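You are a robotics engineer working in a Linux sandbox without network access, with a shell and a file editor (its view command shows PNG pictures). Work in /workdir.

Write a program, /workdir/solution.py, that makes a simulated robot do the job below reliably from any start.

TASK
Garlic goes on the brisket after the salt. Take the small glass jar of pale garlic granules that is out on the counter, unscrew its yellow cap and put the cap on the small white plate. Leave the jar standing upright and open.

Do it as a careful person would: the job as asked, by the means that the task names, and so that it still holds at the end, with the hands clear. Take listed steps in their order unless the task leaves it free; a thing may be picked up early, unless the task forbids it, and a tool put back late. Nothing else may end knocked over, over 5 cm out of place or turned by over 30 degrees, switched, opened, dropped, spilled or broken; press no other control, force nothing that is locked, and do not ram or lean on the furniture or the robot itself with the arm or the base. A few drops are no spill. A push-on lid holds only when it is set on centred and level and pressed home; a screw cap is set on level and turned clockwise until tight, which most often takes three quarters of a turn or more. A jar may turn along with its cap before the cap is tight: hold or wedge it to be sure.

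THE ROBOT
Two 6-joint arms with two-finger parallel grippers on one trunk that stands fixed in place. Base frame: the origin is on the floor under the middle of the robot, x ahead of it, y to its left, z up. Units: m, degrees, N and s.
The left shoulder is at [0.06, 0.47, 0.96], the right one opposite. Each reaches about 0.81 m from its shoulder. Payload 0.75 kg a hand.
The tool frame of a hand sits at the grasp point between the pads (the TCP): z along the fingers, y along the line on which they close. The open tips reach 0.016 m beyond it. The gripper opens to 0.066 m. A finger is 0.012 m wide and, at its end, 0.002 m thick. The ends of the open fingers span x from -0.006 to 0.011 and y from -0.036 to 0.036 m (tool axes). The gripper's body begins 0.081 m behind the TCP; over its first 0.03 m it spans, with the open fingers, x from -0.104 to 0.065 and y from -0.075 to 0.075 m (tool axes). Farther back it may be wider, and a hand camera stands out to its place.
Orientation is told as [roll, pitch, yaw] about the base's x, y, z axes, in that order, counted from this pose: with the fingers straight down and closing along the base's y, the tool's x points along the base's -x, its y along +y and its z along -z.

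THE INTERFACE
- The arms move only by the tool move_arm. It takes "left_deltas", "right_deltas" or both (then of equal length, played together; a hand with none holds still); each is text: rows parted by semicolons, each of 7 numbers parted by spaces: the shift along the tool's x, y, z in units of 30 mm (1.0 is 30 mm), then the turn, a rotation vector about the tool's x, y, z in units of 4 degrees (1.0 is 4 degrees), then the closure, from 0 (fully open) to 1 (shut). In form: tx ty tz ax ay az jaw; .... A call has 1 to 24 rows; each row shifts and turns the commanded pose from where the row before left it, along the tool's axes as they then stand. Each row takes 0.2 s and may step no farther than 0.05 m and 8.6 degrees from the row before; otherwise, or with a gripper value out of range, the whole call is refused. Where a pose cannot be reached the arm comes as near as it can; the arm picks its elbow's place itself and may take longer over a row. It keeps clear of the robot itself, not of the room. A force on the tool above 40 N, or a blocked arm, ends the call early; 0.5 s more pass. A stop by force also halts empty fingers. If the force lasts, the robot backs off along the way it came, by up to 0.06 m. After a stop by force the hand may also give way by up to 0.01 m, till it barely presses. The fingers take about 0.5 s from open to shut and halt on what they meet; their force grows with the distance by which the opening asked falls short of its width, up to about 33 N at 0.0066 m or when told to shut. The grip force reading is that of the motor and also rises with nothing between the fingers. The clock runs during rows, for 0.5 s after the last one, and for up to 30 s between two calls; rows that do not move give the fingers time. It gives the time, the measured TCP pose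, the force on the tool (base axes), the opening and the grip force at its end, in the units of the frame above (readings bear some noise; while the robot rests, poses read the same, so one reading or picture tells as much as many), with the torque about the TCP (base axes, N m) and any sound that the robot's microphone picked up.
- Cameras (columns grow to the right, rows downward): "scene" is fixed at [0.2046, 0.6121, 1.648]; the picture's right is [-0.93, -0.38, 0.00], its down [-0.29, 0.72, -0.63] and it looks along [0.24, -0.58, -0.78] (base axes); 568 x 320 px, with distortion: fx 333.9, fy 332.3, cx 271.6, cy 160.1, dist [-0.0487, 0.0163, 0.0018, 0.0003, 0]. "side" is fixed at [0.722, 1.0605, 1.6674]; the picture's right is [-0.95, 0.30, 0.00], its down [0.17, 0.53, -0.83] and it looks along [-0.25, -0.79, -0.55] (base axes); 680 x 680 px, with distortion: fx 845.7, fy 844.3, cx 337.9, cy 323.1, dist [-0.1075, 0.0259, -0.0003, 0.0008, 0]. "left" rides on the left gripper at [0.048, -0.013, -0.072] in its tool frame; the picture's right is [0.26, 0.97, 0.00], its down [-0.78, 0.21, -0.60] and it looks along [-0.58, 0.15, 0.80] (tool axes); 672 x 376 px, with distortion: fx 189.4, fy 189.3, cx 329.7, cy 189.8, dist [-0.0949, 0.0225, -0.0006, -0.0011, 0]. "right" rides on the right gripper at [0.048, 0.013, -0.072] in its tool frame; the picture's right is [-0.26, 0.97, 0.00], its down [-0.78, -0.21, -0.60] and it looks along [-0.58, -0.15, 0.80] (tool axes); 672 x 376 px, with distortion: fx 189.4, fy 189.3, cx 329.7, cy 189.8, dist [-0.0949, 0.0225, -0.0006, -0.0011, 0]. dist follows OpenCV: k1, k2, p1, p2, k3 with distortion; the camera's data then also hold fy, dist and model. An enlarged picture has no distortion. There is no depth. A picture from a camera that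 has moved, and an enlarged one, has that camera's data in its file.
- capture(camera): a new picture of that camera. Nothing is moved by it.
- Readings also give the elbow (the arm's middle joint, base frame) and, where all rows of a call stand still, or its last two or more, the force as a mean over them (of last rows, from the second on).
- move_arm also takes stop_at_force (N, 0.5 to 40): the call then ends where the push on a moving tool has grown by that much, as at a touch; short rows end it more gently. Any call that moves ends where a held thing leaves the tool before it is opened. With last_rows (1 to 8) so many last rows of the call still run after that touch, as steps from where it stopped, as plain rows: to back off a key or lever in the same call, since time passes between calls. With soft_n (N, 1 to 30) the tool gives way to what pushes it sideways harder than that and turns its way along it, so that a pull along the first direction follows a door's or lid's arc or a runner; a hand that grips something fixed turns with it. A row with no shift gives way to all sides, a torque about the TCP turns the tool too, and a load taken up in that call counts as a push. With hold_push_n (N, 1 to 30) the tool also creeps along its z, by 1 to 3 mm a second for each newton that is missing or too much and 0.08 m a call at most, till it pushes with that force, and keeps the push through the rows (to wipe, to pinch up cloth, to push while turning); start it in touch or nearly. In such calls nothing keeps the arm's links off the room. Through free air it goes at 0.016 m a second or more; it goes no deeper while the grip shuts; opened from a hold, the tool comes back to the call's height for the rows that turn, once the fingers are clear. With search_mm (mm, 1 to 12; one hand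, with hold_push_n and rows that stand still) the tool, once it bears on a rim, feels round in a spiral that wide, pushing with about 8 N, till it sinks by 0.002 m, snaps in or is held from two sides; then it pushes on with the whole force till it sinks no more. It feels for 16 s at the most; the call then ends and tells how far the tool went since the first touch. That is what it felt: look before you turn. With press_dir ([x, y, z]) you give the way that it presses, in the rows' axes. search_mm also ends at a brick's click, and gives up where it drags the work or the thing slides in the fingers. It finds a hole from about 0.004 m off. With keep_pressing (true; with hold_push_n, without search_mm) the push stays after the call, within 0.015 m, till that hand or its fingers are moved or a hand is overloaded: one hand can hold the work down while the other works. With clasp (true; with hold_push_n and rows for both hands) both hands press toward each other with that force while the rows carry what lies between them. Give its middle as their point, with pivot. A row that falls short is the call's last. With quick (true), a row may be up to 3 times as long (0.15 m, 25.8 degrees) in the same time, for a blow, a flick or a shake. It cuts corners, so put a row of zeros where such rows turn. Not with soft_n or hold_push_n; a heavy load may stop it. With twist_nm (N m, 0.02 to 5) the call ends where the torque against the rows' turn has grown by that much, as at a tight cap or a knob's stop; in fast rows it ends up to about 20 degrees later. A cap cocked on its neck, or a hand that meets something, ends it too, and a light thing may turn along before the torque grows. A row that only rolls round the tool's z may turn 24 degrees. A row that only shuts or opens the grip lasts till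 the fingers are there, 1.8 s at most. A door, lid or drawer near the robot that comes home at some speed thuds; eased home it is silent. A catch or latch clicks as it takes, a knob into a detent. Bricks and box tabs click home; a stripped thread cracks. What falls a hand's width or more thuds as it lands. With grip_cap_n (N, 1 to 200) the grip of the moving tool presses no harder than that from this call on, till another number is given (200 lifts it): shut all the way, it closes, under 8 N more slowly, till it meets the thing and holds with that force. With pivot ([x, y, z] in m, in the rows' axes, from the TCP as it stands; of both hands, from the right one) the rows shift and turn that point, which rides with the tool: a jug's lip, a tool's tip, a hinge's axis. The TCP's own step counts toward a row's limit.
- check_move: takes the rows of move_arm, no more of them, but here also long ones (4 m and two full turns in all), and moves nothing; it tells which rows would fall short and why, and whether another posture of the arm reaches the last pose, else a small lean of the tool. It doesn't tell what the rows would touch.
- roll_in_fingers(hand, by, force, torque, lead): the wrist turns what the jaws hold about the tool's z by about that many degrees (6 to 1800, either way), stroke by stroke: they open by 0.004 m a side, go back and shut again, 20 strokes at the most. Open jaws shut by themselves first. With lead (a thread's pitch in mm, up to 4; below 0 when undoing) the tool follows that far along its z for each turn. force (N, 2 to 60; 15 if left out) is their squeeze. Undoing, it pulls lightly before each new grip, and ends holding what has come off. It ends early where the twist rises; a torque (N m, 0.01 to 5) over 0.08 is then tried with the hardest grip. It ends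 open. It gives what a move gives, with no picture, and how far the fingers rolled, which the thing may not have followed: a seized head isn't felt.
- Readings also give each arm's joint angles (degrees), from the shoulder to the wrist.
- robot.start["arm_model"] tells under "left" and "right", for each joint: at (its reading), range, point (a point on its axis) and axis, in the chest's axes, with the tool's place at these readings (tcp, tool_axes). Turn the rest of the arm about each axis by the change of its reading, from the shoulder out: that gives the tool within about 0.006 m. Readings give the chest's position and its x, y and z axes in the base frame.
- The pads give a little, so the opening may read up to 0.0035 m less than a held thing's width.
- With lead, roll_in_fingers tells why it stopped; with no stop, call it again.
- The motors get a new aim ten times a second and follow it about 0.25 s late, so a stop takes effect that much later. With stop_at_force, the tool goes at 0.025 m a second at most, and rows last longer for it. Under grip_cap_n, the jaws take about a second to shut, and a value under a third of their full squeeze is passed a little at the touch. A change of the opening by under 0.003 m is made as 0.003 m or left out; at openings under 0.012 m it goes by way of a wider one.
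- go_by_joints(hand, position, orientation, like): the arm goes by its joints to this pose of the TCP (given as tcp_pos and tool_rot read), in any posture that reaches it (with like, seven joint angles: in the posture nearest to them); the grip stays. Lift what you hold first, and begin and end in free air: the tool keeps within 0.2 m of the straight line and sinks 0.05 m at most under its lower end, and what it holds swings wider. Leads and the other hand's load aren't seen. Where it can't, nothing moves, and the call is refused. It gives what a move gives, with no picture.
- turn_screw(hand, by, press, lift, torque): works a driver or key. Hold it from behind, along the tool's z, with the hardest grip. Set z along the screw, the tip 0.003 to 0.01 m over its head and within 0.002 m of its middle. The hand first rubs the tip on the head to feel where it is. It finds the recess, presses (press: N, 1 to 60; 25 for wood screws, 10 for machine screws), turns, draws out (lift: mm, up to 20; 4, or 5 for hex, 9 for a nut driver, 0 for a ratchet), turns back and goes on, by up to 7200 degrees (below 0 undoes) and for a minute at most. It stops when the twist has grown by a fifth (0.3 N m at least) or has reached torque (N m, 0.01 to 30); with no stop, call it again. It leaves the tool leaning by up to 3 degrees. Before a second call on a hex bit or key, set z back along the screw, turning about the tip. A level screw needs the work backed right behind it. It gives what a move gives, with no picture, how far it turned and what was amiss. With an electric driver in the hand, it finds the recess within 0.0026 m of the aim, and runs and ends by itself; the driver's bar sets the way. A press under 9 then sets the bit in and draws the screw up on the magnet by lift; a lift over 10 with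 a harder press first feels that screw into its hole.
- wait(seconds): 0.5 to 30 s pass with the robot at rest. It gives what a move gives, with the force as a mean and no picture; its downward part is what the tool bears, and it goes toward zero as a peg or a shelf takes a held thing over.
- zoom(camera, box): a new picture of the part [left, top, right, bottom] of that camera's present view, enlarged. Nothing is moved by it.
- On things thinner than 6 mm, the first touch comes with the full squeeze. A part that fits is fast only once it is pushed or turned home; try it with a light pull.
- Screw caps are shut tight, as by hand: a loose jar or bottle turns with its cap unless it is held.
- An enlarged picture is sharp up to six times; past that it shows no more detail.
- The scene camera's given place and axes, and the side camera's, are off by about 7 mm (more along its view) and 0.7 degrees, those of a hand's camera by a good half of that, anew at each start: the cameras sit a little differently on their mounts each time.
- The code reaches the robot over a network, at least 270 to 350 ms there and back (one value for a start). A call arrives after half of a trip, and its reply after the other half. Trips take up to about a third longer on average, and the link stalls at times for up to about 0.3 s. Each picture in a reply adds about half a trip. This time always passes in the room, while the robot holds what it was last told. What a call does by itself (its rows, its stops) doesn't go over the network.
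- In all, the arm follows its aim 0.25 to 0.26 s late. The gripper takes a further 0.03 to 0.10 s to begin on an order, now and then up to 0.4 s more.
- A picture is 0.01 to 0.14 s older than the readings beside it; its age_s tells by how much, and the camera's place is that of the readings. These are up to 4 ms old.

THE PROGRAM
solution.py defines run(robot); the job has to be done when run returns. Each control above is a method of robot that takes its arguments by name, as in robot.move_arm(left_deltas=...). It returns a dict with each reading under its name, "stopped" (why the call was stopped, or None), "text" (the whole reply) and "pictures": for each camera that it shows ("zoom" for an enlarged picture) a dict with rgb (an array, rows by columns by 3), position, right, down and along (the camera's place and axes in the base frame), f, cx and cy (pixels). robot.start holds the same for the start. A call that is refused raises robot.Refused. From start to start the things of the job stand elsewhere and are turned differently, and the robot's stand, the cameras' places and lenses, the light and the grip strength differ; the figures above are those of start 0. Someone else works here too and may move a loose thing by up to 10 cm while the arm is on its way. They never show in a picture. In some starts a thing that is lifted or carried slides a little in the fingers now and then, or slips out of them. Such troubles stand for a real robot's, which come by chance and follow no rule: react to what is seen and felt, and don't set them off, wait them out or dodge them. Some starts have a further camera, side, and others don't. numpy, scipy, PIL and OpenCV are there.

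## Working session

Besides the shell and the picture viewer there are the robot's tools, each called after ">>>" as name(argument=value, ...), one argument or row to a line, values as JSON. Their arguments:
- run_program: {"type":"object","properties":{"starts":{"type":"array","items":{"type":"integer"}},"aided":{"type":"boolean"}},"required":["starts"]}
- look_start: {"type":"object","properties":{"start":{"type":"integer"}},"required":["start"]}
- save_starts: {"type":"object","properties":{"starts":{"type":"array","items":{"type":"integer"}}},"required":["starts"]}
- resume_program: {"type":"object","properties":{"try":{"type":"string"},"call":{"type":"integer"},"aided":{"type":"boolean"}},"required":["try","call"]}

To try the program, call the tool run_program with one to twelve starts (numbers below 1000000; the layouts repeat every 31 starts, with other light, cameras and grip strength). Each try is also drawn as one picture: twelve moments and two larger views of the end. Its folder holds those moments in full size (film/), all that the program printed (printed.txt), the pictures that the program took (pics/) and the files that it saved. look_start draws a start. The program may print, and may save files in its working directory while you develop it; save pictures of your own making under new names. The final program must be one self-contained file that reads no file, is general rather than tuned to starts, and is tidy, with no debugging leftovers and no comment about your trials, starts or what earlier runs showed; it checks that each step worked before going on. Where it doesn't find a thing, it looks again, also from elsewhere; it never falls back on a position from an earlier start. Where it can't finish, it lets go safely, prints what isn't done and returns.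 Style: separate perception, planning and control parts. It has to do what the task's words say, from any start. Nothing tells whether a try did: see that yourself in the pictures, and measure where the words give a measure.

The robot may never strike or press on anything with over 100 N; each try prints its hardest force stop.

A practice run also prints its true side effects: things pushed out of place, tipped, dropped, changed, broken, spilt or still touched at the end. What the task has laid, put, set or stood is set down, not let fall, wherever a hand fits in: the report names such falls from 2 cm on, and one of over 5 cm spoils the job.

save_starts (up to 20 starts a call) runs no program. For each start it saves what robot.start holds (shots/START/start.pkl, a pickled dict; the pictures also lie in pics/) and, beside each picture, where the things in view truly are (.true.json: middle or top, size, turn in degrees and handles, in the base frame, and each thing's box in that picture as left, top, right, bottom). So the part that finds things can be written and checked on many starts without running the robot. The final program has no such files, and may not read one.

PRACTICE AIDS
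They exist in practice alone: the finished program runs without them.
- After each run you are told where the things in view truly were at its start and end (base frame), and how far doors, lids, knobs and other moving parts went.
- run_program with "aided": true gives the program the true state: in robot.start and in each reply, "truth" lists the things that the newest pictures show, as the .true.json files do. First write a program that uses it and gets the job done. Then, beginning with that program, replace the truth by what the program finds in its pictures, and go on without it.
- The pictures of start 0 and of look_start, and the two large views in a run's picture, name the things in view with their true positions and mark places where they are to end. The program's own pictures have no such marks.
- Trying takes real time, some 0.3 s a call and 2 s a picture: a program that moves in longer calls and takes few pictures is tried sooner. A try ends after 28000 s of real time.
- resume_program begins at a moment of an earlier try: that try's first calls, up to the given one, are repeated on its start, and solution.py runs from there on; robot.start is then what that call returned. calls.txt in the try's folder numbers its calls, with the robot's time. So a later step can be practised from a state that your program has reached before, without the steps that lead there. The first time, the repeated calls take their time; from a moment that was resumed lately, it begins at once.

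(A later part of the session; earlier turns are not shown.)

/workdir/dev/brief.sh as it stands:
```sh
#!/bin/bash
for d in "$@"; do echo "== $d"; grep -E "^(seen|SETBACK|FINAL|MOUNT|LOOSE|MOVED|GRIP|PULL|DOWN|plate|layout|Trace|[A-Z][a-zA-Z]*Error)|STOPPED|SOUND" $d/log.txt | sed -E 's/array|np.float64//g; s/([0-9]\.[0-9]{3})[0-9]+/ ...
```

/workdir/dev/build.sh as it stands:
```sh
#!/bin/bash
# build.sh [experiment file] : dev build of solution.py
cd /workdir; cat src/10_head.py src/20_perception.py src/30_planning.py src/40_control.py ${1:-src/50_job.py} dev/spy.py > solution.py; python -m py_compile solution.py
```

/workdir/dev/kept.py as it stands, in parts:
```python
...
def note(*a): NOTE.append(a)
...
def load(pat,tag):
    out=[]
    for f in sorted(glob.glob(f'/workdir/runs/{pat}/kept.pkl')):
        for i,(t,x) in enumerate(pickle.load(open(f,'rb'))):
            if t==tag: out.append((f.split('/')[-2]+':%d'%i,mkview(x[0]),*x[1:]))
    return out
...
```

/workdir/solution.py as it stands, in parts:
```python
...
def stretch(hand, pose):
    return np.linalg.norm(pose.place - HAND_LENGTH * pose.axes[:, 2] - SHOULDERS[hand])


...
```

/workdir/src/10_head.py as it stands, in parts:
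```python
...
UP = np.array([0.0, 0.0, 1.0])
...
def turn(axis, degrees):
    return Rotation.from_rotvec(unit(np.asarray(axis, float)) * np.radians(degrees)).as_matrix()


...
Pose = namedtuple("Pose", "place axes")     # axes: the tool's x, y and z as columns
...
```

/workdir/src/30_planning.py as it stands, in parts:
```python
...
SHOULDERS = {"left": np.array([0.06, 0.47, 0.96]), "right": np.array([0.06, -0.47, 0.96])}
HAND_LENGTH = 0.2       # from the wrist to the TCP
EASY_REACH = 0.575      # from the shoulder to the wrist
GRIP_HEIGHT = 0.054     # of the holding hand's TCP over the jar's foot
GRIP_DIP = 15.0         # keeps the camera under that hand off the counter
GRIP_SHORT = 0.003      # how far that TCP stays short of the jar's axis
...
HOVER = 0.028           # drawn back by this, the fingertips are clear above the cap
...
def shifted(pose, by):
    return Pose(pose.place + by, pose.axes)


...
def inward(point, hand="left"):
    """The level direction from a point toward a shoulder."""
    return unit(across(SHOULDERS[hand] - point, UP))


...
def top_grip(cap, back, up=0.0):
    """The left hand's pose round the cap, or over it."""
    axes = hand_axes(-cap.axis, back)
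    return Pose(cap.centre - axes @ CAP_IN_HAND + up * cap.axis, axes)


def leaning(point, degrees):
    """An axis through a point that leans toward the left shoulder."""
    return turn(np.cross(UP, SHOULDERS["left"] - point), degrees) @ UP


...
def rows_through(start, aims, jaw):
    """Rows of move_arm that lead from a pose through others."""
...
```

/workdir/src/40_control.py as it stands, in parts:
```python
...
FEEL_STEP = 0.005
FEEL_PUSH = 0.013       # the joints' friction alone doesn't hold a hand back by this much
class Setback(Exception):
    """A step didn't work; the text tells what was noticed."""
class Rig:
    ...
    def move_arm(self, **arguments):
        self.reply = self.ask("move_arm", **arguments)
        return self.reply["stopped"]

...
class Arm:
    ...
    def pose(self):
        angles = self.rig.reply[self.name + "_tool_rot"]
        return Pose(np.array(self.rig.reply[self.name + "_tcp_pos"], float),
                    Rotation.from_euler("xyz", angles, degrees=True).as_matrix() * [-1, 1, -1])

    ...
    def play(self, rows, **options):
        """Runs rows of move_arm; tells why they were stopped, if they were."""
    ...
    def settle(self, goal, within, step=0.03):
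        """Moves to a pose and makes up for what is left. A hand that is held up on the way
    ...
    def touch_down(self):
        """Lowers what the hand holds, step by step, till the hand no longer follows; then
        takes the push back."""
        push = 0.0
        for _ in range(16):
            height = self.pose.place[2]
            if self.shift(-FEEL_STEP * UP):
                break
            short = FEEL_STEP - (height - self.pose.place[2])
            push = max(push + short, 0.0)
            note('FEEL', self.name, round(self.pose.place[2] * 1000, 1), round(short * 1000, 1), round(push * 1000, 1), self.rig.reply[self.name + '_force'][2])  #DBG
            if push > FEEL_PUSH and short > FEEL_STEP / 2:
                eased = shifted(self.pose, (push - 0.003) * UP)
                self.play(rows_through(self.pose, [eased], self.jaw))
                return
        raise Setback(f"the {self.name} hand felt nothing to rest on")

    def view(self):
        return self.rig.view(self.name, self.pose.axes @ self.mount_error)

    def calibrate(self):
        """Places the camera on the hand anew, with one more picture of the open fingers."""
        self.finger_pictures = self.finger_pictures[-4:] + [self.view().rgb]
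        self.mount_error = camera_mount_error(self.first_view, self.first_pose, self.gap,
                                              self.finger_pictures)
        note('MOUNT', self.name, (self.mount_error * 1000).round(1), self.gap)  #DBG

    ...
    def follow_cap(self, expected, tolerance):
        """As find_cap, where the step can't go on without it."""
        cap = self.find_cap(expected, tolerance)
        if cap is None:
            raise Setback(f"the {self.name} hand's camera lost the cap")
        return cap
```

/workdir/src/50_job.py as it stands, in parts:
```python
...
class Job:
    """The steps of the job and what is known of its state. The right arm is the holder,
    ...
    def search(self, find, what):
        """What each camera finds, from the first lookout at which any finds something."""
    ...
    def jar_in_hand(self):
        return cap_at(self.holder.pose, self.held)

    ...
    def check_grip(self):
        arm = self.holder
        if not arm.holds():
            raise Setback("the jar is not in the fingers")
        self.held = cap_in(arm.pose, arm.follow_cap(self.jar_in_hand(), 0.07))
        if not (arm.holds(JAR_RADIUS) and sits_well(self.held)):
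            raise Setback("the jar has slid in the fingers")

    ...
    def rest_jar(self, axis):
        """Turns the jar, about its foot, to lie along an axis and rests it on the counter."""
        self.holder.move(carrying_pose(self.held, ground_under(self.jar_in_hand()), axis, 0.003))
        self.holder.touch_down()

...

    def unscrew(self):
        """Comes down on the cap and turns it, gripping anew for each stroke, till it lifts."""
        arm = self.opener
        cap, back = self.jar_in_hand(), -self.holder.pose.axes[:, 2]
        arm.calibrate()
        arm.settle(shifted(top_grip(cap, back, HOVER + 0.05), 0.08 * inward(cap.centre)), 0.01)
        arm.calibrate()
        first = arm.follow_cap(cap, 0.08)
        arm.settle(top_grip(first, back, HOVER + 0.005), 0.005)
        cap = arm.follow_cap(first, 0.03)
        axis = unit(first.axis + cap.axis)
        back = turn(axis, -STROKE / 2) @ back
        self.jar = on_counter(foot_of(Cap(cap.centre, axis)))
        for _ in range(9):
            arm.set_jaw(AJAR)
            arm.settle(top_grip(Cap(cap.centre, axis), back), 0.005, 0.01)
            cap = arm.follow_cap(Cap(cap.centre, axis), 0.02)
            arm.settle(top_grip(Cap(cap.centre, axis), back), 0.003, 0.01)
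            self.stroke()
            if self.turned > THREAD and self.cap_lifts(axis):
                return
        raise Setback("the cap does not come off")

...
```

```bash
cd /workdir && for s in 124 125 128 129 130 135 136 137 139 140 141; do echo "== $s"; grep MOUNT runs/018_start$s/log.txt | tr '\n' ';'; echo; grep FEEL runs/018_start$s/log.txt | awk '{printf "%s%s/%s ", substr($2,1,1), $3, $5} END {print ""}'; done
```

```text
== 124
MOUNT right [ 1.  -0.  -1.5] 0.0659;MOUNT left [-1.1 -0.8  5.3] 0.0659;MOUNT left [-0.8 -0.8  3. ] 0.0659;
r972.5/2.3 r965.9/0.7 r965.8/5.6 r966.1/10.9 r965.8/15.6 l951.1/2.3 l946.2/2.4 l940.3/1.5 l937.5/3.7 l937.4/8.6 l937.1/13.3 r965.4/4.0 r965.4/9.0 r965.2/13.8 
== 125
MOUNT right [ 1.  -1.9  5.4] 0.066;MOUNT left [ 0.3 -0.7 -3. ] 0.066;MOUNT left [ 0.5 -0.8 -3.6] 0.066;
r973.3/3.5 r967.3/2.5 r962.5/2.7 r962.6/7.8 r962.5/12.7 r962.3/17.5 l949.3/0.6 l943.6/0.0 l938.8/0.2 l936.8/3.2 l936.4/7.8 l936.3/12.7 l936.3/17.7 r961.8/5.2 r961.9/10.3 r961.8/15.2 
== 128
MOUNT right [-1.2 -2.  -2.2] 0.066;MOUNT left [1.2 2.8 1.6] 0.066;MOUNT left [0.9 2.9 2. ] 0.066;
r976.7/1.9 r970.9/1.1 r966.4/1.6 r965.3/5.5 r965.4/10.6 r964.9/15.1 l948.6/0.0 l943.9/0.3 l938.4/0.0 l938.1/4.7 l937.9/9.5 l937.5/14.1 r964.7/4.9 r964.5/9.7 r964.4/14.6 
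== 129
MOUNT right [ 3.3 -1.2  3.4] 0.066;MOUNT left [  7.3  -3.7 -10.6] 0.066;MOUNT left [  7.2  -3.7 -10.6] 0.066;
r976.0/1.1 r970.7/0.8 r967.9/3.0 r967.6/7.7 r967.8/12.9 r967.8/17.9 r969.2/4.9 r969.0/9.7 r969.0/14.7 l949.3/1.3 l944.9/1.9 l939.6/1.6 l938.0/5.0 l937.1/9.1 l936.9/13.9 r966.5/4.9 r966.4/9.8 r966.2/14.6 
== 130
MOUNT right [-0.3 -0.5 -4.7] 0.066;MOUNT left [ 0.1 -1.4  0.7] 0.066;MOUNT left [ 0.3 -1.4 -0.1] 0.066;
r981.1/3.2 r975.9/3.0 r971.0/3.1 r970.9/8.0 r970.3/12.4 r970.2/17.3 r972.6/4.0 r972.2/8.6 r972.1/13.5 l952.6/3.1 l949.8/5.3 l946.5/7.0 l938.6/4.1 l935.8/6.3 l935.9/11.4 l936.1/16.6 r969.3/5.0 r968.9/9.6 r968.6/14.3 
== 135
MOUNT right [-0.3 -2.1 -0.6] 0.066;MOUNT right [-0.3 -2.2 -0.3] 0.066;MOUNT left [  3.7  -2.  -11.9] 0.066;MOUNT left [  3.7  -2.  -11.9] 0.066;
r968.2/2.2 r964.2/3.2 r962.7/6.7 r962.5/11.5 r962.0/16.0 r962.8/0.9 r962.7/5.8 r962.6/10.7 r962.3/15.4 r966.8/4.7 r966.7/9.6 r966.4/14.3 r960.8/1.5 r960.6/6.3 r960.3/11.0 r959.5/15.2 l953.5/5.3 l949.9/6.7 l950.1/11.9 l950.1/16.9 r962.2/4.4 r962.1/9.3 r962.3/14.5 
== 136
MOUNT right [ 2.5  3.4 -5.3] 0.066;MOUNT left [-0.   1.4 -1.5] 0.066;MOUNT left [ 0.   1.4 -1.2] 0.066;
r983.5/3.1 r978.1/2.7 r973.1/2.7 r969.7/4.3 r969.5/9.1 r969.1/13.7 r971.7/5.0 r971.7/10.0 r971.5/14.8 l946.1/0.0 l943.3/2.2 l938.7/2.6 l938.7/7.6 l938.5/12.4 l938.2/17.1 r969.2/3.7 r969.1/8.6 r969.0/13.5 
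== 137
MOUNT right [ 1.  -4.6  5.5] 0.0661;MOUNT left [ 3.5 -3.7 -6.8] 0.0661;MOUNT left [ 3.9 -3.5 -5.9] 0.0661;
r977.1/1.8 r971.6/1.3 r967.5/2.2 r967.6/7.3 r967.0/11.7 r966.7/16.4 l949.7/0.6 l944.9/0.8 l940.3/1.2 l935.9/1.8 l935.8/6.7 l935.9/11.8 l935.3/16.2 r967.8/5.0 r967.6/9.8 r967.2/14.4 
== 139
MOUNT right [-4.9  2.5  2.3] 0.0659;MOUNT left [ 0.3  3.  -0.4] 0.0659;MOUNT left [ 0.5  3.  -1.1] 0.0659;
r971.7/0.7 r967.3/1.3 r962.9/1.9 r961.3/5.3 r961.3/10.3 r961.0/15.0 l948.5/0.6 l944.6/1.7 l940.1/2.2 l937.9/5.0 l937.6/9.7 l937.5/14.6 r960.4/5.1 r960.0/9.7 r959.8/14.5 
== 140
MOUNT right [ 6.  -0.6 -6.1] 0.0661;MOUNT left [ 1.6 -0.4  1.2] 0.0661;MOUNT left [ 1.8 -0.5  0.4] 0.0661;
r964.7/1.6 r961.4/3.3 r961.1/8.0 r960.8/12.7 r960.8/17.7 l947.9/0.0 l943.2/0.3 l938.6/0.7 l938.5/5.6 l937.1/9.2 l937.1/14.2 r959.8/4.3 r959.8/9.3 r959.6/14.1 
== 141
MOUNT right [ 4.5  2.1 -7.6] 0.066;MOUNT left [ 6.   2.4 -6.4] 0.066;MOUNT left [ 4.8  2.6 -1.7] 0.066;
r983.6/0.0 r977.9/0.0 r975.7/2.8 r975.7/7.8 r975.5/12.6 r975.2/17.3 r976.1/4.8 r976.2/9.9 r976.2/14.9 l944.8/0.0 l941.7/1.9 l940.1/5.3 l940.1/10.3 l938.9/14.1 r975.0/5.0 r974.9/9.9 r974.7/14.7 
```

```bash
cd /workdir && W=200 dev/brief.sh runs/018_start135 | tail -32; grep -n -B12 -A14 "^DOWN" runs/018_start135/log.txt | cut -c1-220
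```

```text
seen right (([ 1.1, -1.7, -2.3]), ([-13.6, 23. ]), ([-31.1, 0.5, -9.9]))
SETBACK the jar has slid in the fingers
MOUNT right [-0.3 -2.2 -0.3] 0.066
seen right (([ 13. , -19.6, -19.6]), ([ 4.8, -2.4]), ([ 32.6, -26.3, 148.6]))
seen right (([14.1, -6.9, 10. ]), ([ 3.9, -3. ]), ([-54.7, -11.4, 80.1]))
seen right (([-0.1, 3.2, 3.8]), ([ 3.6, -3.4]), ([-56.8, 3.1, 33.5]))
seen right (([-2.1, 3.9, 2. ]), ([ 3.7, -3.7]), ([-42.5, 4.4, -9. ]))
seen right (([-0.4, -1.1, -1.8]), ([ 3.8, -4. ]), ([-37.8, 0.3, -9.4]))
layout [ 0.403 -0.102 0.904] [ 0.521 -0.021 0.91 ] 0.342 station Station(foot=([ 0.392, -0.1 , 0.91 ]), axis=([-0.221 , 0.378, 0.898]))
seen right (([-1.4, -3.3, -1.5]), ([-15.6, 19.4]), ([-34.9, -1.1, -11.6]))
MOUNT left [ 3.7 -2. -11.9] 0.066
MOUNT left [ 3.7 -2. -11.9] 0.066
seen left (([-26.6, 22.7, 14.1]), ([-19.6, 25.8]), ([-4.3, 54.8, 87.7]))
seen left (([ 2.7, 1.9, -1.4]), ([-19.8, 25. ]), ([ 7.4, 0.6, 42.7]))
seen left (([ 1.7, -0.1, -0.8]), ([-18.9, 23.6]), ([ 5. , -1.5, 11.8]))
GRIP 0.038 0.041 [ 0.390 -0.080 0.959]
seen left (([0.9, 1.2, 0.6]), ([-19. , 23.3]), ([ 3.1, -0.4, 9.7]))
GRIP 0.037 0.041 [ 0.390 -0.080 0.958]
seen left (([0.8, 1.7, 0.4]), ([-17.8, 24.9]), ([ 4. , -3.1, 8.8]))
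GRIP 0.038 0.041 [ 0.389 -0.080 0.958]
seen left (([-0.3, 1.4, -0.5]), ([-17.2, 26.3]), ([-0.1, -2. , 10.2]))
GRIP 0.038 0.041 [ 0.389 -0.080 0.958]
seen left (([-1.2, 0.4, 0. ]), ([-18.2, 26.3]), ([-1. , 0.1, 9.3]))
GRIP 0.038 0.041 [ 0.389 -0.080 0.957]
PULL 0.005 [ 0.389 -0.080 0.957] 0.038
PULL 0.013 [ 0.389 -0.080 0.957] 0.038
plate [ 0.521 -0.021 0.91 ] (([ 0.522, -0.01 , 0.91 ]), np.float32(0.644)) 0.038
plate [ 0.522 -0.01 0.91 ] (([ 0.525, -0.007, 0.91 ]), np.float32(0.565)) 0.038
DOWN [0.513 0.01 0.960] 0.038
seen right None
plate [ 0.525 -0.007 0.91 ] (([ 0.519, -0.013, 0.91 ]), np.float32(0.719)) 0.066
FINAL [0.004 0.005 0. ]
343-MV left way [ 0.  0. -5.] err [ 0.7 -0.5  1.4] [-0.4 -0.4 -0. ]
344-FEEL left 949.9 1.4 6.7 10.1
345-#118 move_arm {'left_deltas': 1} t=173.6
346-      l [0.5143, 0.0088, 0.9501] [-18.9, -18.8, 0.4] F[20.5, -20.8, 9.9] T[0.46, 0.37, 0.01] gap 0.0381 32.7 q[45, 46, 0, 42, 1, 65, 42]
347-MV left way [ 0.  0. -5.] err [ 0.1 -0.1  5.2] [-0.4 -0.3  0.1]
348-FEEL left 950.1 5.2 11.9 9.9
349-#119 move_arm {'left_deltas': 1} t=174.7
350-      l [0.5145, 0.0087, 0.9501] [-19.0, -18.9, 0.4] F[19.8, -20.5, 10.6] T[0.38, 0.51, 0.04] gap 0.0381 33.5 q[45, 46, 0, 43, 1, 64, 42]
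351-MV left way [ 0.  0. -5.] err [ 0.2 -0.1  5. ] [-0.1 -0.1 -0. ]
352-FEEL left 950.1 5.0 16.9 10.6
353-#120 move_arm {'left_deltas': 1} t=175.8
354-      l [0.5131, 0.01, 0.9603] [-18.8, -18.8, 0.3] F[-17.2, 16.7, -6.7] T[-0.32, -0.18, 0.0] gap 0.0381 32.6 q[45, 46, 0, 41, 0, 66, 42]
355:DOWN [0.5131 0.01   0.9603] 0.0381
356-#121 move_arm {'left_deltas': 2} t=177.2
357-      l [0.5136, 0.0101, 0.9615] [-18.8, -18.9, 0.3] F[-15.3, 14.8, -6.4] T[-0.33, -0.2, 0.0] gap 0.0541 0.2 q[45, 46, 0, 41, 0, 66, 42]
358-#122 move_arm {'left_deltas': 4} t=179.0
359-      l [0.5, 0.0235, 0.9741] [-17.9, -18.0, 0.1] F[22.9, -24.3, 4.3] T[0.14, 0.29, 0.02] gap 0.0541 0.1 q[45, 41, 0, 47, 0, 66, 42]
360-MV left way [-13.  13.  25.] err [ -0.8   0.2 -12.5] [0.9 0.9 0.1]
361-#123 move_arm {'left_deltas': 4} t=180.6
362-      l [0.4536, 0.0713, 1.0372] [-18.4, -18.5, 0.2] F[14.4, -16.0, 5.1] T[-0.22, -0.3, 0.06] gap 0.0541 0.0 q[45, 23, 0, 66, 1, 65, 42]
363-MV left way [-49.  50.  60.] err [ 2.7 -2.1  3.1] [-0.5 -0.5 -0.1]
364-#124 move_arm {'left_deltas': 2} t=182.1
365-      l [0.4538, 0.0737, 1.0366] [-17.9, -18.3, 0.1] F[11.1, -11.8, 2.0] T[-0.19, -0.03, -0.04] gap 0.066 0.0 q[45, 23, 0, 66, 0, 66, 42]
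366-#125 move_arm {'right_deltas': 6} t=184.1
367-      r [0.4104, -0.1017, 0.9628] [9.3, -70.8, 17.0] F[6.3, 14.2, -4.6] T[0.13, -0.18, -0.24] gap 0.0411 33.6 q[57, 13, 0, 122, -126, 36, 146]
368-MV right way [ 19. -23.   1.] err [1.8 2.7 3.9] [ 0.8 -0.2  0. ]
369-#126 move_arm {'right_deltas': 1} t=185.2
```

View /workdir/runs/018_start135/film.png

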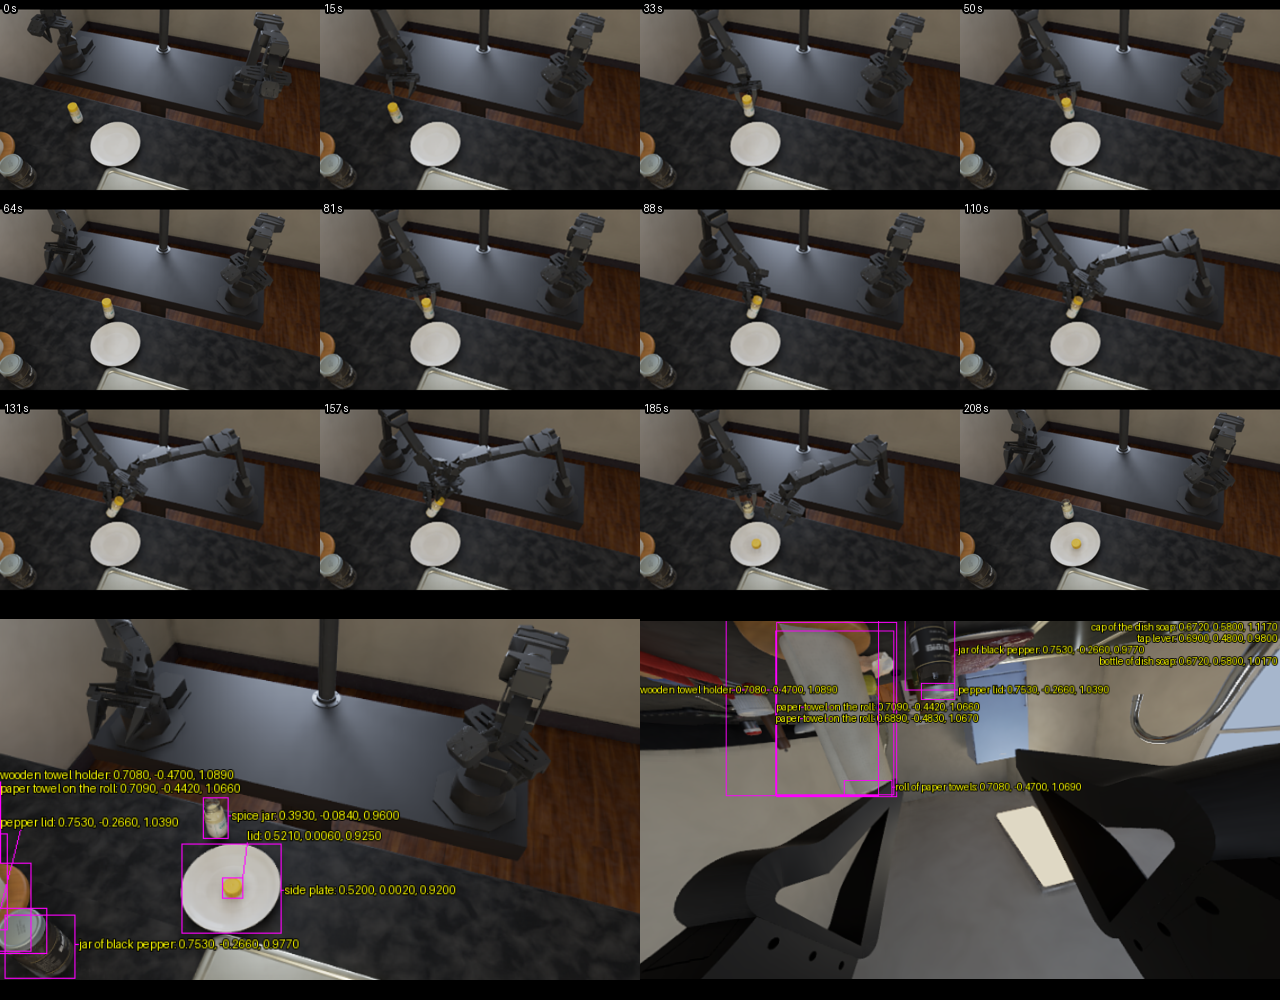

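```bash
cd /workdir && sed -n 322,344p runs/018_start135/log.txt | cut -c1-220; sed -n 112,123p runs/018_start135/calls.txt | cut -c1-300; cat > dev/t_feel.py <<'E'
import sys,re,glob
for d in sys.argv[1:]:
    L=open(d+'/log.txt').read().split('\n')
    seq=[]
    for i,l in enumerate(L):
        if l.startswith('FEEL'):
            p=l.split(); seq.append((p[1],float(p[2]),float(p[4]),float(p[5])))
            nxt=[k for k in L[i+1:i+5]]
            if not any(k.startswith('FEEL') for k in nxt):
                m=re.search(r'\[([-\d.]+), ([-\d.]+), ([-\d.]+)\].*F\[([-\d.]+), ([-\d.]+), ([-\d.]+)\]',L[i+2])
                print(d[-8:],seq[0][0][0],' '.join('%.0f/%.0f/F%.0f'%s[1:] for s in seq),'-> rise %.1f F%s'%(float(m.group(3))*1000-seq[-1][1],m.group(6)) if m else L[i+1]); seq=[]
E
python dev/t_feel.py runs/018_start*
```

```text
      l [0.3919, -0.0219, 1.0493] [31.5, -12.5, -122.6] F[-12.8, 18.4, -8.8] T[-0.23, -0.2, 0.0] gap 0.0381 33.0 q[57, 26, 0, 62, -3, 58, -61]
MV left way [50.  0. 10.] err [ 0.6  0.5 -0.4] [0.5 0.2 0. ]
#111 move_arm {'left_deltas': 20} t=166.2
      l [0.4501, 0.0086, 1.0336] [-18.4, -18.4, -1.0] F[-19.2, 23.3, -10.5] T[-0.34, -0.22, -0.04] gap 0.0381 32.6 q[50, 35, 0, 47, -1, 72, 46]
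MV left way [ 58.  31. -14.] err [-0.1 -0.8 -1.3] [ 0.   0.3 -0.3]
#112 capture {'camera': 'left'} t=None
plate [ 0.5217 -0.0211  0.91  ] (array([ 0.522, -0.01 ,  0.91 ]), np.float32(0.6442755)) 0.0381
#113 move_arm {'left_deltas': 2} t=168.2
      l [0.4784, 0.011, 0.9847] [-17.4, -17.9, -0.5] F[-18.7, 20.6, -5.5] T[0.25, 0.31, 0.0] gap 0.0381 32.6 q[48, 40, 0, 48, -1, 68, 45]
MV left way [ 30.   3. -49.] err [-1.8 -1.1 -0.3] [0.2 0.2 0. ]
#114 capture {'camera': 'left'} t=None
plate [ 0.522 -0.01   0.91 ] (array([ 0.525, -0.007,  0.91 ]), np.float32(0.56514263)) 0.0381
#115 move_arm {'left_deltas': 3} t=170.4
      l [0.5128, 0.0099, 0.9532] [-17.9, -18.2, 0.1] F[-23.6, 24.6, -6.6] T[-0.23, -0.35, 0.04] gap 0.0381 33.0 q[45, 47, 0, 40, 0, 67, 42]
MV left way [ 33.  -1. -30.] err [ 1.9 -0.4 -1.8] [-0.3 -0.1  0.1]
#116 move_arm {'left_deltas': 1} t=171.5
      l [0.5135, 0.0094, 0.9535] [-18.1, -18.1, 0.1] F[-3.0, 1.8, 2.2] T[0.38, 0.25, 0.05] gap 0.0381 32.6 q[45, 47, 0, 40, 0, 67, 42]
MV left way [ 0.  0. -5.] err [ 0.7 -0.5  5.3] [-0.2  0.1 -0.1]
FEEL left 953.5 5.3 5.3 2.2
#117 move_arm {'left_deltas': 1} t=172.5
      l [0.5142, 0.0089, 0.9499] [-18.5, -18.5, 0.2] F[20.4, -21.1, 10.1] T[0.45, 0.4, -0.01] gap 0.0381 32.6 q[45, 47, 0, 41, 0, 66, 42]
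MV left way [ 0.  0. -5.] err [ 0.7 -0.5  1.4] [-0.4 -0.4 -0. ]
FEEL left 949.9 1.4 6.7 10.1
112 166.6 s capture
113 168.2 s move_arm
114 168.6 s capture
115 170.4 s move_arm
116 171.5 s move_arm
117 172.5 s move_arm
118 173.6 s move_arm
119 174.7 s move_arm
120 175.8 s move_arm
121 177.2 s move_arm
122 179.0 s move_arm
123 180.6 s move_arm
start124 r 972/2/F4 966/1/F3 966/6/F6 966/11/F8 966/16/F9 -> rise 0.1 F3.2
start124 l 951/2/F7 946/2/F7 940/2/F8 938/4/F16 937/9/F21 937/13/F24 -> rise 0.2 F2.3
start124 r 965/4/F5 965/9/F6 965/14/F9 -> rise -0.0 F3.2
start125 r 973/4/F4 967/2/F4 962/3/F6 963/8/F8 962/13/F9 962/18/F10 -> rise -0.1 F1.8
start125 l 949/1/F6 944/0/F6 939/0/F7 937/3/F16 936/8/F20 936/13/F21 936/18/F28 -> rise 0.2 F2.7
start125 r 962/5/F7 962/10/F7 962/15/F10 -> rise -0.3 F1.4
start128 r 977/2/F5 971/1/F4 966/2/F4 965/6/F7 965/11/F9 965/15/F10 -> rise -0.3 F2.3
start128 l 949/0/F4 944/0/F5 938/0/F5 938/5/F18 938/10/F22 938/14/F24 -> rise 0.0 F3.8
start128 r 965/5/F6 964/10/F8 964/15/F10 -> rise -0.2 F1.8
start129 r 976/1/F5 971/1/F4 968/3/F5 968/8/F9 968/13/F10 968/18/F12 -> rise -0.1 F1.9
start129 r 969/5/F6 969/10/F7 969/15/F10 -> rise -0.1 F2.7
start129 l 949/1/F6 945/2/F7 940/2/F7 938/5/F16 937/9/F19 937/14/F25 -> rise 0.2 F2.4
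start129 r 966/5/F7 966/10/F9 966/15/F10 -> rise -0.0 F1.5
start130 r 981/3/F6 976/3/F6 971/3/F5 971/8/F8 970/12/F11 970/17/F12 -> rise -0.1 F-0.4
start130 r 973/4/F7 972/9/F9 972/14/F12 -> rise -0.1 F0.7
start130 l 953/3/F4 950/5/F6 946/7/F6 939/4/F5 936/6/F17 936/11/F16 936/17/F24 -> rise 0.0 F0.2
start130 r 969/5/F8 969/10/F10 969/14/F13 -> rise 0.1 F1.8
start135 r 968/2/F5 964/3/F6 963/7/F7 962/12/F10 962/16/F12 -> rise 0.1 F-0.2
start135 r 963/1/F5 963/6/F7 963/11/F11 962/15/F13 -> rise -0.1 F1.5
start135 r 967/5/F11 967/10/F13 966/14/F16 -> rise -0.1 F4.4
start135 r 961/2/F5 961/6/F8 960/11/F10 960/15/F13 -> rise 0.0 F-1.5
start135 l 954/5/F2 950/7/F10 950/12/F10 950/17/F11 -> rise 10.2 F-6.7
start135 r 962/4/F11 962/9/F12 962/14/F15 -> rise -0.5 F3.4
start136 r 984/3/F5 978/3/F5 973/3/F4 970/4/F6 970/9/F9 969/14/F10 -> rise -0.1 F0.0
start136 r 972/5/F6 972/10/F8 972/15/F11 -> rise 0.1 F1.3
start136 l 946/0/F2 943/2/F6 939/3/F9 939/8/F8 938/12/F18 938/17/F21 -> rise 0.0 F-3.3
start136 r 969/4/F8 969/9/F9 969/14/F13 -> rise 0.0 F1.3
start137 r 977/2/F4 972/1/F4 968/2/F5 968/7/F7 967/12/F8 967/16/F10 -> rise 0.3 F2.6
start137 l 950/1/F7 945/1/F6 940/1/F6 936/2/F11 936/7/F20 936/12/F24 935/16/F28 -> rise 0.1 F3.3
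start137 r 968/5/F4 968/10/F6 967/14/F10 -> rise 0.2 F3.6
start138 r 976/2/F5 970/2/F4 966/2/F4 965/6/F6 965/11/F9 965/16/F9 -> rise -0.2 F1.9
start138 r 966/4/F6 966/9/F8 966/14/F10 -> rise -0.2 F2.3
start138 r 965/5/F7 965/10/F10 965/15/F12 -> rise -0.2 F4.1
start138 r 973/1/F2 970/2/F5 965/2/F5 964/6/F7 964/11/F7 964/16/F11 -> rise -0.1 F1.1
start138 l 947/1/F6 941/0/F5 938/2/F11 938/7/F19 938/12/F21 937/16/F24 -> rise 0.3 F1.2
start138 r 963/5/F6 963/10/F8 963/15/F10 -> rise -0.5 F2.6
start139 r 972/1/F6 967/1/F6 963/2/F4 961/5/F7 961/10/F9 961/15/F12 -> rise 0.0 F1.4
start139 l 948/1/F5 945/2/F6 940/2/F5 938/5/F13 938/10/F20 938/15/F24 -> rise 0.2 F3.0
start139 r 960/5/F8 960/10/F9 960/14/F12 -> rise 0.1 F2.0
start140 r 965/2/F4 961/3/F4 961/8/F7 961/13/F9 961/18/F11 -> rise 0.1 F2.6
start140 l 948/0/F6 943/0/F5 939/1/F9 938/6/F16 937/9/F22 937/14/F26 -> rise 0.2 F3.6
start140 r 960/4/F6 960/9/F8 960/14/F9 -> rise 0.1 F2.8
start141 r 984/0/F5 978/0/F6 976/3/F7 976/8/F10 976/13/F13 975/17/F15 -> rise -0.1 F1.8
start141 r 976/5/F8 976/10/F10 976/15/F12 -> rise -0.3 F1.6
start141 l 945/0/F3 942/2/F6 940/5/F16 940/10/F20 939/14/F20 -> rise -0.1 F-4.3
start141 r 975/5/F8 975/10/F11 975/15/F14 -> rise -0.1 F1.0
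```

```bash
cd /workdir && cat > /tmp/exp.py <<'E'

def run(robot):
    job = Job.__new__(Job)
    import types
    r = robot.start
    P = Pose(np.array(r["left_tcp_pos"]), Rotation.from_euler("xyz", r["left_tool_rot"], degrees=True).as_matrix() * [-1, 1, -1])
    rows = rows_through(P, [shifted(P, -k * 0.005 * UP) for k in range(1, 6)], 1.0)
    text = "; ".join(" ".join(f"{v:.4f}" for v in row) for row in rows)
    print(robot.check_move(left_deltas=text)["text"])
    for k in range(3):
        print(robot.move_arm(left_deltas=text.split(';')[0])["text"])
E
cat src/10_head.py src/20_perception.py src/30_planning.py src/40_control.py src/50_job.py /tmp/exp.py > solution.py
```

```text
(no output)
```

>>> resume_program(
  try="018_start135",
  call=117,
)

```text
start 135: the program ran to its end; ended at 176 s after 4 calls; force stops 0; side effects: garlic was pushed out of place; garlic is still touched; garlic/cap is still touched; picture: runs/019_start135/film.png
truly, at the start (base frame, m): spice jar middle [0.455, -0.206, 0.96], turned 163.0 degrees; side plate middle [0.52, 0.002, 0.92], turned 19.0 degrees; lid middle [0.455, -0.206, 1.004], turned 163.0 degrees; cap of the dish soap middle [0.672, 0.58, 1.117], turned 80.0 degrees; bottle of dish soap middle [0.672, 0.58, 1.017], turned 80.0 degrees; tap lever middle [0.69, 0.48, 0.98], turned to -0.0 degrees (shut 0.0, open 40.0)
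truly, at the end (base frame, m): spice jar middle [0.377, -0.058, 0.96], turned 170.0 degrees; side plate middle [0.52, 0.002, 0.92], turned 19.0 degrees; lid middle [0.517, 0.007, 0.932], turned -127.0 degrees; jar of black pepper middle [0.753, -0.266, 0.977], turned -125.0 degrees; pepper lid middle [0.753, -0.266, 1.039], turned -125.0 degrees
truly, parts that move: tap lever turns from 0 (shut) to 40 (open) degrees: -0 at the start, -0 to -0 on the way, -0 at the end
every row is in reach
t: 173.9
left_tcp_pos: [0.5144, 0.0086, 0.9498]
left_tool_rot: [-18.8, -18.8, 0.3]
left_force: [19.1, -20.0, 12.2]
left_wrist_torque: [0.51, 0.43, 0.02]
left_finger_gap: 0.0381
left_finger_force: 33.2
left_joint angles: [45.3, 46.7, 0.0, 42.1, 0.6, 64.9, 42.3]
left_elbow: [0.242, 0.286, 1.1223]
right_tcp_pos: [0.3899, -0.0813, 0.958]
right_tool_rot: [-66.9, -60.4, 89.4]
right_force: [-0.2, 0.9, 2.3]
right_wrist_torque: [-0.08, -0.05, 0.01]
right_finger_gap: 0.0413
right_finger_force: 33.4
right_joint angles: [65.7, 19.6, 0.0, 119.3, -118.7, 53.5, 116.4]
right_elbow: [0.1238, -0.3269, 1.2229]
left joints allow a turn about the tool's z of: [210.0, -130.0]
chest position: [-0.0003, 0.0002, 0.9601]
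chest axes: [[1.0, 0.0, 0.0002], [0.0, 1.0, -0.0001], [-0.0002, 0.0001, 1.0]]
t: 175.0
left_tcp_pos: [0.5153, 0.0082, 0.9494]
left_tool_rot: [-19.2, -19.0, 0.5]
left_force: [17.0, -18.7, 14.3]
left_wrist_torque: [0.5, 0.43, -0.03]
left_finger_gap: 0.0381
left_finger_force: 32.4
left_joint angles: [45.3, 46.5, 0.0, 42.6, 0.6, 64.2, 42.3]
left_elbow: [0.2422, 0.286, 1.123]
right_tcp_pos: [0.39, -0.0813, 0.958]
right_tool_rot: [-66.9, -60.4, 89.4]
right_force: [-0.9, 1.1, 2.1]
right_wrist_torque: [-0.03, -0.09, 0.07]
right_finger_gap: 0.0413
right_finger_force: 33.0
right_joint angles: [65.7, 19.6, 0.0, 119.3, -118.7, 53.5, 116.4]
right_elbow: [0.1238, -0.3269, 1.2229]
left joints allow a turn about the tool's z of: [210.0, -130.0]
chest position: [-0.0003, 0.0002, 0.9601]
chest axes: [[1.0, 0.0, 0.0002], [0.0, 1.0, -0.0001], [-0.0002, 0.0001, 1.0]]
t: 176.0
left_tcp_pos: [0.5155, 0.0081, 0.9493]
left_tool_rot: [-19.6, -19.4, 0.7]
left_force: [18.1, -17.9, 15.4]
left_wrist_torque: [0.48, 0.48, 0.0]
left_finger_gap: 0.0381
left_finger_force: 32.5
left_joint angles: [45.3, 46.0, 0.0, 43.8, 0.6, 62.9, 42.3]
left_elbow: [0.2409, 0.287, 1.1258]
right_tcp_pos: [0.39, -0.0814, 0.958]
right_tool_rot: [-66.9, -60.4, 89.4]
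right_force: [-0.4, 1.6, 2.8]
right_wrist_torque: [-0.08, -0.08, 0.07]
right_finger_gap: 0.0413
right_finger_force: 32.7
right_joint angles: [65.7, 19.6, 0.0, 119.3, -118.7, 53.5, 116.4]
right_elbow: [0.1238, -0.3269, 1.2229]
left joints allow a turn about the tool's z of: [210.0, -130.0]
chest position: [-0.0003, 0.0002, 0.9601]
chest axes: [[1.0, 0.0, 0.0003], [0.0, 1.0, -0.0001], [-0.0003, 0.0001, 1.0]]
```

```bash
cd /workdir && cat > dev/t_elbow.py <<'E'
import sys,re,pickle,numpy as np
for d in sys.argv[1:]:
    L=open(d+'/log.txt').read().split('\n')
    q=[(int(m.group(1).split(',')[3])) for l in L if l.startswith('      l ') for m in [re.search(r'q\[(.*)\]',l)]]
    qr=[(int(m.group(1).split(',')[3])) for l in L if l.startswith('      r ') for m in [re.search(r'q\[(.*)\]',l)]]
    st=[re.search(r'axis=array\(\[(.*)\]\)',l).group(1) for l in L if l.startswith('layout')]
    ax=np.degrees(np.array([float(x) for x in st[-1].split(',')])[:2]).round(1)
    sl=[re.findall(r'array\(\[([^\]]*)\]\)',l) for l in L if l.startswith('seen left (')]
    print(d[-12:],'min elbow L',min(q),'R',min(qr),'plan',ax,'left sees',sl[0][1] if sl else None,'|',sl[1][1] if len(sl)>1 else None)
E
python dev/t_elbow.py runs/018_start* runs/017_start*
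```

```text
018_start124 min elbow L 35 R 48 plan [0. 0.] left sees  0.4, -3.7 | -0.8, -1.6
018_start125 min elbow L 50 R 47 plan [0. 0.] left sees -3.3, -2.1 | -4.1, -0.9
018_start128 min elbow L 60 R 47 plan [0. 0.] left sees -3.7,  4.4 | -1.3,  2.8
018_start129 min elbow L 38 R 77 plan [-4.4  6.6] left sees -4.2,  6.  | -4.9,  8.3
018_start130 min elbow L 45 R 48 plan [-11.2  17.2] left sees -8.5, 20.1 | -8.3, 19.8
018_start135 min elbow L 40 R 79 plan [-12.7  21.7] left sees -19.6,  25.8 | -19.8,  25. 
018_start136 min elbow L 27 R 64 plan [-7.6 11.6] left sees -6.4, 10.1 | -7.1, 12.8
018_start137 min elbow L 13 R 47 plan [0. 0.] left sees -0.1, -0.5 | -0.7,  1. 
018_start138 min elbow L 19 R 49 plan [-1.1  1.6] left sees 0.7, 8.4 | 0.9, 2.5
018_start139 min elbow L 32 R 47 plan [-1.7  2.5] left sees -1.6, -0.5 | 0.1, 2.4
018_start140 min elbow L 45 R 77 plan [0. 0.] left sees -6.1, -4.4 | -6.8, -2.5
018_start141 min elbow L 47 R 74 plan [-12.9  20.5] left sees -5.5, 25.4 | -5.1, 26.4
017_start124 min elbow L 50 R 48 plan [0. 0.] left sees  0.2, -4.3 | -0.7, -2.3
017_start125 min elbow L 40 R 48 plan [0. 0.] left sees -5.2, -4.1 | -5.9, -3.3
017_start126 min elbow L 41 R 47 plan [-10.9  16.3] left sees -13.3,  16.  | -10.7,  14.5
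017_start127 min elbow L 48 R 54 plan [-3.7  4.7] left sees -5.8,  9.8 | -5.9,  9.7
017_start128 min elbow L 53 R 47 plan [0. 0.] left sees -4.2,  5.3 | -1.3,  2.2
017_start129 min elbow L 12 R 77 plan [-6.5  7.5] left sees -6.2,  6.  | -6.1,  5.3
017_start130 min elbow L 57 R 47 plan [-11.4  18.2] left sees -15.7,  19.7 | -15.4,  20. 
017_start131 min elbow L 56 R 79 plan [-5.   7.4] left sees -4.6, 11.1 | -2.6, 12.1
017_start132 min elbow L 45 R 47 plan [-5.1  7.3] left sees -13.4,  11.5 | -12.5,   7.5
017_start133 min elbow L 68 R 60 plan [-8.9 11.9] left sees -12.9,  18.5 | -12.8,  18.2
017_start134 min elbow L 45 R 47 plan [0. 0.] left sees -3. , -4.8 | -3.9, -3.8
017_start135 min elbow L 40 R 80 plan [-10.8  18.6] left sees -17.2,  19.9 | -17.1,  20.4
```

```bash
cd /workdir && dev/build.sh && cat > dev/t_stretch.py <<'E'
import sys,pickle,numpy as np
sys.path.insert(0,'/workdir')
from solution import *
rows=[]
for d in sys.argv[1:]:
    st,calls=pickle.load(open(d+'/calls.pkl','rb'))
    for n,k,r in calls:
        if 'left_deltas' in k:
            P=Pose(np.array(r["left_tcp_pos"]), Rotation.from_euler("xyz", r["left_tool_rot"], degrees=True).as_matrix() * [-1, 1, -1])
            rows.append((r['left_joint angles'][3],stretch('left',P),r['left_joint angles'][4]))
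rows=np.array(rows)
for lo in range(10,60,5):
    m=(rows[:,0]>=lo)&(rows[:,0]<lo+5)
    if m.any(): print(lo,m.sum(),rows[m,1].min().round(4),rows[m,1].max().round(4))
E
python dev/t_stretch.py runs/018_start* runs/017_start*; grep -n "MV left" runs/018_start137/log.txt | head -14;  grep -n "^      l " runs/018_start137/log.txt | head -14 | cut -c1-200
```

```text
10 15 0.6055 0.6061
15 7 0.6045 0.6057
25 3 0.5982 0.6002
30 8 0.5932 0.5966
35 38 0.5871 0.5929
40 56 0.5799 0.587
45 133 0.5713 0.5798
50 172 0.5623 0.5717
55 118 0.5518 0.5625
3:MV left way [ 15. 364.  55.] err [ 0.3  2.2 -2.4] [-1.2  0.5  0.1]
99:MV left way [  23. -284.  -82.] err [ -1.2  -2.2 -10.6] [1.6 0.2 0.4]
102:MV left way [ 1.  2. 11.] err [-0.2 -0.8 -0.7] [ 0.3  0.1 -0.5]
110:MV left way [ 84. -75. -39.] err [-4.   2.6  6. ] [ 0.1 -0.2 -0.1]
113:MV left way [ 4. -3. -6.] err [0.1 1.9 0.9] [-0.2 -0.   0.1]
121:MV left way [ -2.  -1. -34.] err [  2.4  -2.7 -15. ] [1.1 0.7 0.5]
124:MV left way [-2.  3. 15.] err [-2.1  2.6 11.3] [-1.  -0.6 -0.2]
127:MV left way [  2.  -3. -11.] err [-0.6  1.9  3.5] [ 0.3 -0.1 -0.2]
133:MV left way [ 0. -2. -4.] err [ 0.3 -0.7 -1.6] [-0.   0.2 -0.3]
139:MV left way [ 2. -3.  1.] err [-1.9  0.1 -0.9] [ 0.3  0.4 -0.4]
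144:MV left way [0. 3. 2.] err [ 4.  -1.1  0.2] [-0.4 -0.4  0.9]
150:MV left way [-5. -1. -0.] err [-0.9 -0.2  0.9] [0.1 0.1 0.1]
156:MV left way [ 2. -3.  1.] err [ 0.6 -0.4 -0.9] [-0.  -0.1 -0.6]
161:MV left way [ 1.  4. -1.] err [1.9 1.1 0.5] [ 0.1 -0.5  0.9]
2:      l [0.3003, 0.4222, 1.1676] [-1.2, -0.5, -44.9] F[0.2, -0.2, -9.2] T[-0.07, -0.45, 0.04] gap 0.0661 0.1 q[10, -18, 0, 88, 1, 110, -34]
98:      l [0.3209, 0.138, 1.0791] [-0.3, 5.0, -141.2] F[-10.6, 13.7, -8.3] T[0.23, 0.26, 0.06] gap 0.0661 0.1 q[54, 13, 0, 69, -5, 98, -88]
101:      l [0.3219, 0.1394, 1.089] [0.7, 4.3, -142.0] F[-1.1, 0.8, -8.8] T[-0.28, -0.3, -0.01] gap 0.0661 0.1 q[54, 13, 0, 68, -4, 99, -89]
109:      l [0.4015, 0.0671, 1.0555] [-0.3, 0.6, -142.0] F[-5.2, 5.2, -0.7] T[-0.24, -0.41, 0.02] gap 0.0661 0.0 q[50, 49, 0, 13, -1, 118, -92]
112:      l [0.4056, 0.0664, 1.0504] [-0.2, 0.3, -141.8] F[-3.0, 3.9, 2.9] T[0.37, 0.2, 0.0] gap 0.0661 0.1 q[50, 49, 0, 13, 0, 118, -92]
118:      l [0.4057, 0.0656, 1.0493] [-0.1, 0.0, -141.8] F[-4.9, 5.1, 0.6] T[0.3, 0.14, 0.03] gap 0.054 0.1 q[50, 49, 0, 13, 0, 118, -92]
120:      l [0.406, 0.0618, 1.0006] [-0.9, -0.2, -173.2] F[21.8, -25.3, 9.5] T[0.26, 0.36, 0.0] gap 0.054 0.1 q[50, 41, 0, 38, 0, 101, -124]
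123:      l [0.4015, 0.0671, 1.0269] [1.3, 0.9, -173.9] F[19.2, -24.3, 9.1] T[0.19, 0.04, 0.04] gap 0.054 0.0 q[50, 38, 0, 40, 0, 101, -124]
126:      l [0.403, 0.0664, 1.0191] [0.0, 0.5, -173.9] F[-18.4, 22.9, -11.6] T[-0.34, -0.16, -0.03] gap 0.054 0.0 q[50, 39, 0, 39, 0, 102, -124]
132:      l [0.4035, 0.0639, 1.0135] [0.3, 0.2, -174.0] F[6.6, -8.5, 7.2] T[0.36, 0.21, 0.01] gap 0.054 0.1 q[50, 39, 0, 39, 0, 101, -124]
135:      l [0.4028, 0.063, 1.0119] [0.4, 0.2, -174.1] F[12.5, -14.1, 13.6] T[0.39, 0.41, -0.18] gap 0.0374 33.5 q[50, 39, 0, 40, 0, 100, -124]
138:      l [0.4028, 0.0606, 1.012] [-0.1, -0.1, -110.5] F[-15.2, 17.1, -9.0] T[-0.36, -0.06, -0.1] gap 0.0374 32.9 q[50, 41, 0, 37, 0, 102, -60]
141:      l [0.403, 0.0614, 1.0128] [-0.1, 0.0, -110.4] F[0.4, 1.3, -0.5] T[0.0, 0.08, -0.06] gap 0.0544 0.0 q[50, 41, 0, 37, 0, 102, -60]
143:      l [0.4072, 0.0635, 1.0153] [0.7, 0.7, -172.8] F[21.3, -24.5, 10.3] T[0.37, 0.21, 0.05] gap 0.0544 0.0 q[50, 40, 0, 38, 0, 101, -123]
```

```bash
cd /workdir && python - <<'E'
import re
def sub(path, old, new):
    s = open(path).read(); assert s.count(old) == 1, (path, old, s.count(old)); open(path, 'w').write(s.replace(old, new))
sub('src/30_planning.py', '''def leaning(point, degrees):
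    """An axis through a point that leans toward the left shoulder."""
    return turn(np.cross(UP, SHOULDERS["left"] - point), degrees) @ UP
''', '''def leaning(point, degrees, axis=UP):
    """An axis through a point, leant toward the left shoulder."""
    return turn(np.cross(UP, inward(point)), degrees) @ axis
''')
sub('src/30_planning.py', '''EASY_REACH = 0.575      # from the shoulder to the wrist
''', '''EASY_REACH = 0.575      # from the shoulder to the wrist
FAR_REACH = 0.588       # beyond this, the elbow is too straight for fine moves
''')
sub('src/50_job.py', '''    def unscrew(self):
        """Comes down on the cap and turns it, gripping anew for each stroke, till it lifts."""
        arm = self.opener
        cap, back = self.jar_in_hand(), -self.holder.pose.axes[:, 2]
        arm.calibrate()
        arm.settle(shifted(top_grip(cap, back, HOVER + 0.05), 0.08 * inward(cap.centre)), 0.01)
        arm.calibrate()
        first = arm.follow_cap(cap, 0.08)
        arm.settle''', '''    def sight_cap(self):
        """Where the opener sees the cap. While that is hard to reach, the jar is leant more."""
        arm = self.opener
        arm.calibrate()
        for _ in range(4):
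            cap, back = self.jar_in_hand(), -self.holder.pose.axes[:, 2]
            arm.settle(shifted(top_grip(cap, back, HOVER + 0.05), 0.08 * inward(cap.centre)), 0.01)
            arm.calibrate()
            seen = arm.follow_cap(cap, 0.08)
            note('STRETCH', stretch("left", top_grip(seen, back, HOVER)))  #DBG
            if stretch("left", top_grip(seen, back, HOVER)) < FAR_REACH:
                return seen
            self.rest_jar(leaning(cap.centre, 7, cap.axis))
            self.check_grip()
        raise Setback("the cap is out of the left hand's reach")

    def unscrew(self):
        """Comes down on the cap and turns it, gripping anew for each stroke, till it lifts."""
        arm = self.opener
        first = self.sight_cap()
        back = -self.holder.pose.axes[:, 2]
        arm.settle''')
sub('src/40_control.py', '''            if push > FEEL_PUSH and short > FEEL_STEP / 2:
                eased = shifted(self.pose, (push - 0.003) * UP)
                self.play(rows_through(self.pose, [eased], self.jaw))
                return
        raise Setback(f"the {self.name} hand felt nothing to rest on")
''', '''            if push > FEEL_PUSH and short > FEEL_STEP / 2:
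                return self.ease_off(push)
        raise Setback(f"the {self.name} hand felt nothing to rest on")

    def ease_off(self, push):
        """Takes a downward push back, but no further than till the hand begins to rise."""
        height = self.pose.place[2]
        for _ in range(3):
            if self.pose.place[2] < height + 0.001:
                eased = shifted(self.pose, (push - 0.003) / 3 * UP)
                self.play(rows_through(self.pose, [eased], self.jaw))
        note('EASED', self.name, round((self.pose.place[2] - height) * 1000, 1))  #DBG
''')
E
sed -i 's/MOUNT|LOOSE/MOUNT|STRETCH|EASED|LOOSE/' dev/brief.sh; dev/build.sh
```

```text
(no output)
```

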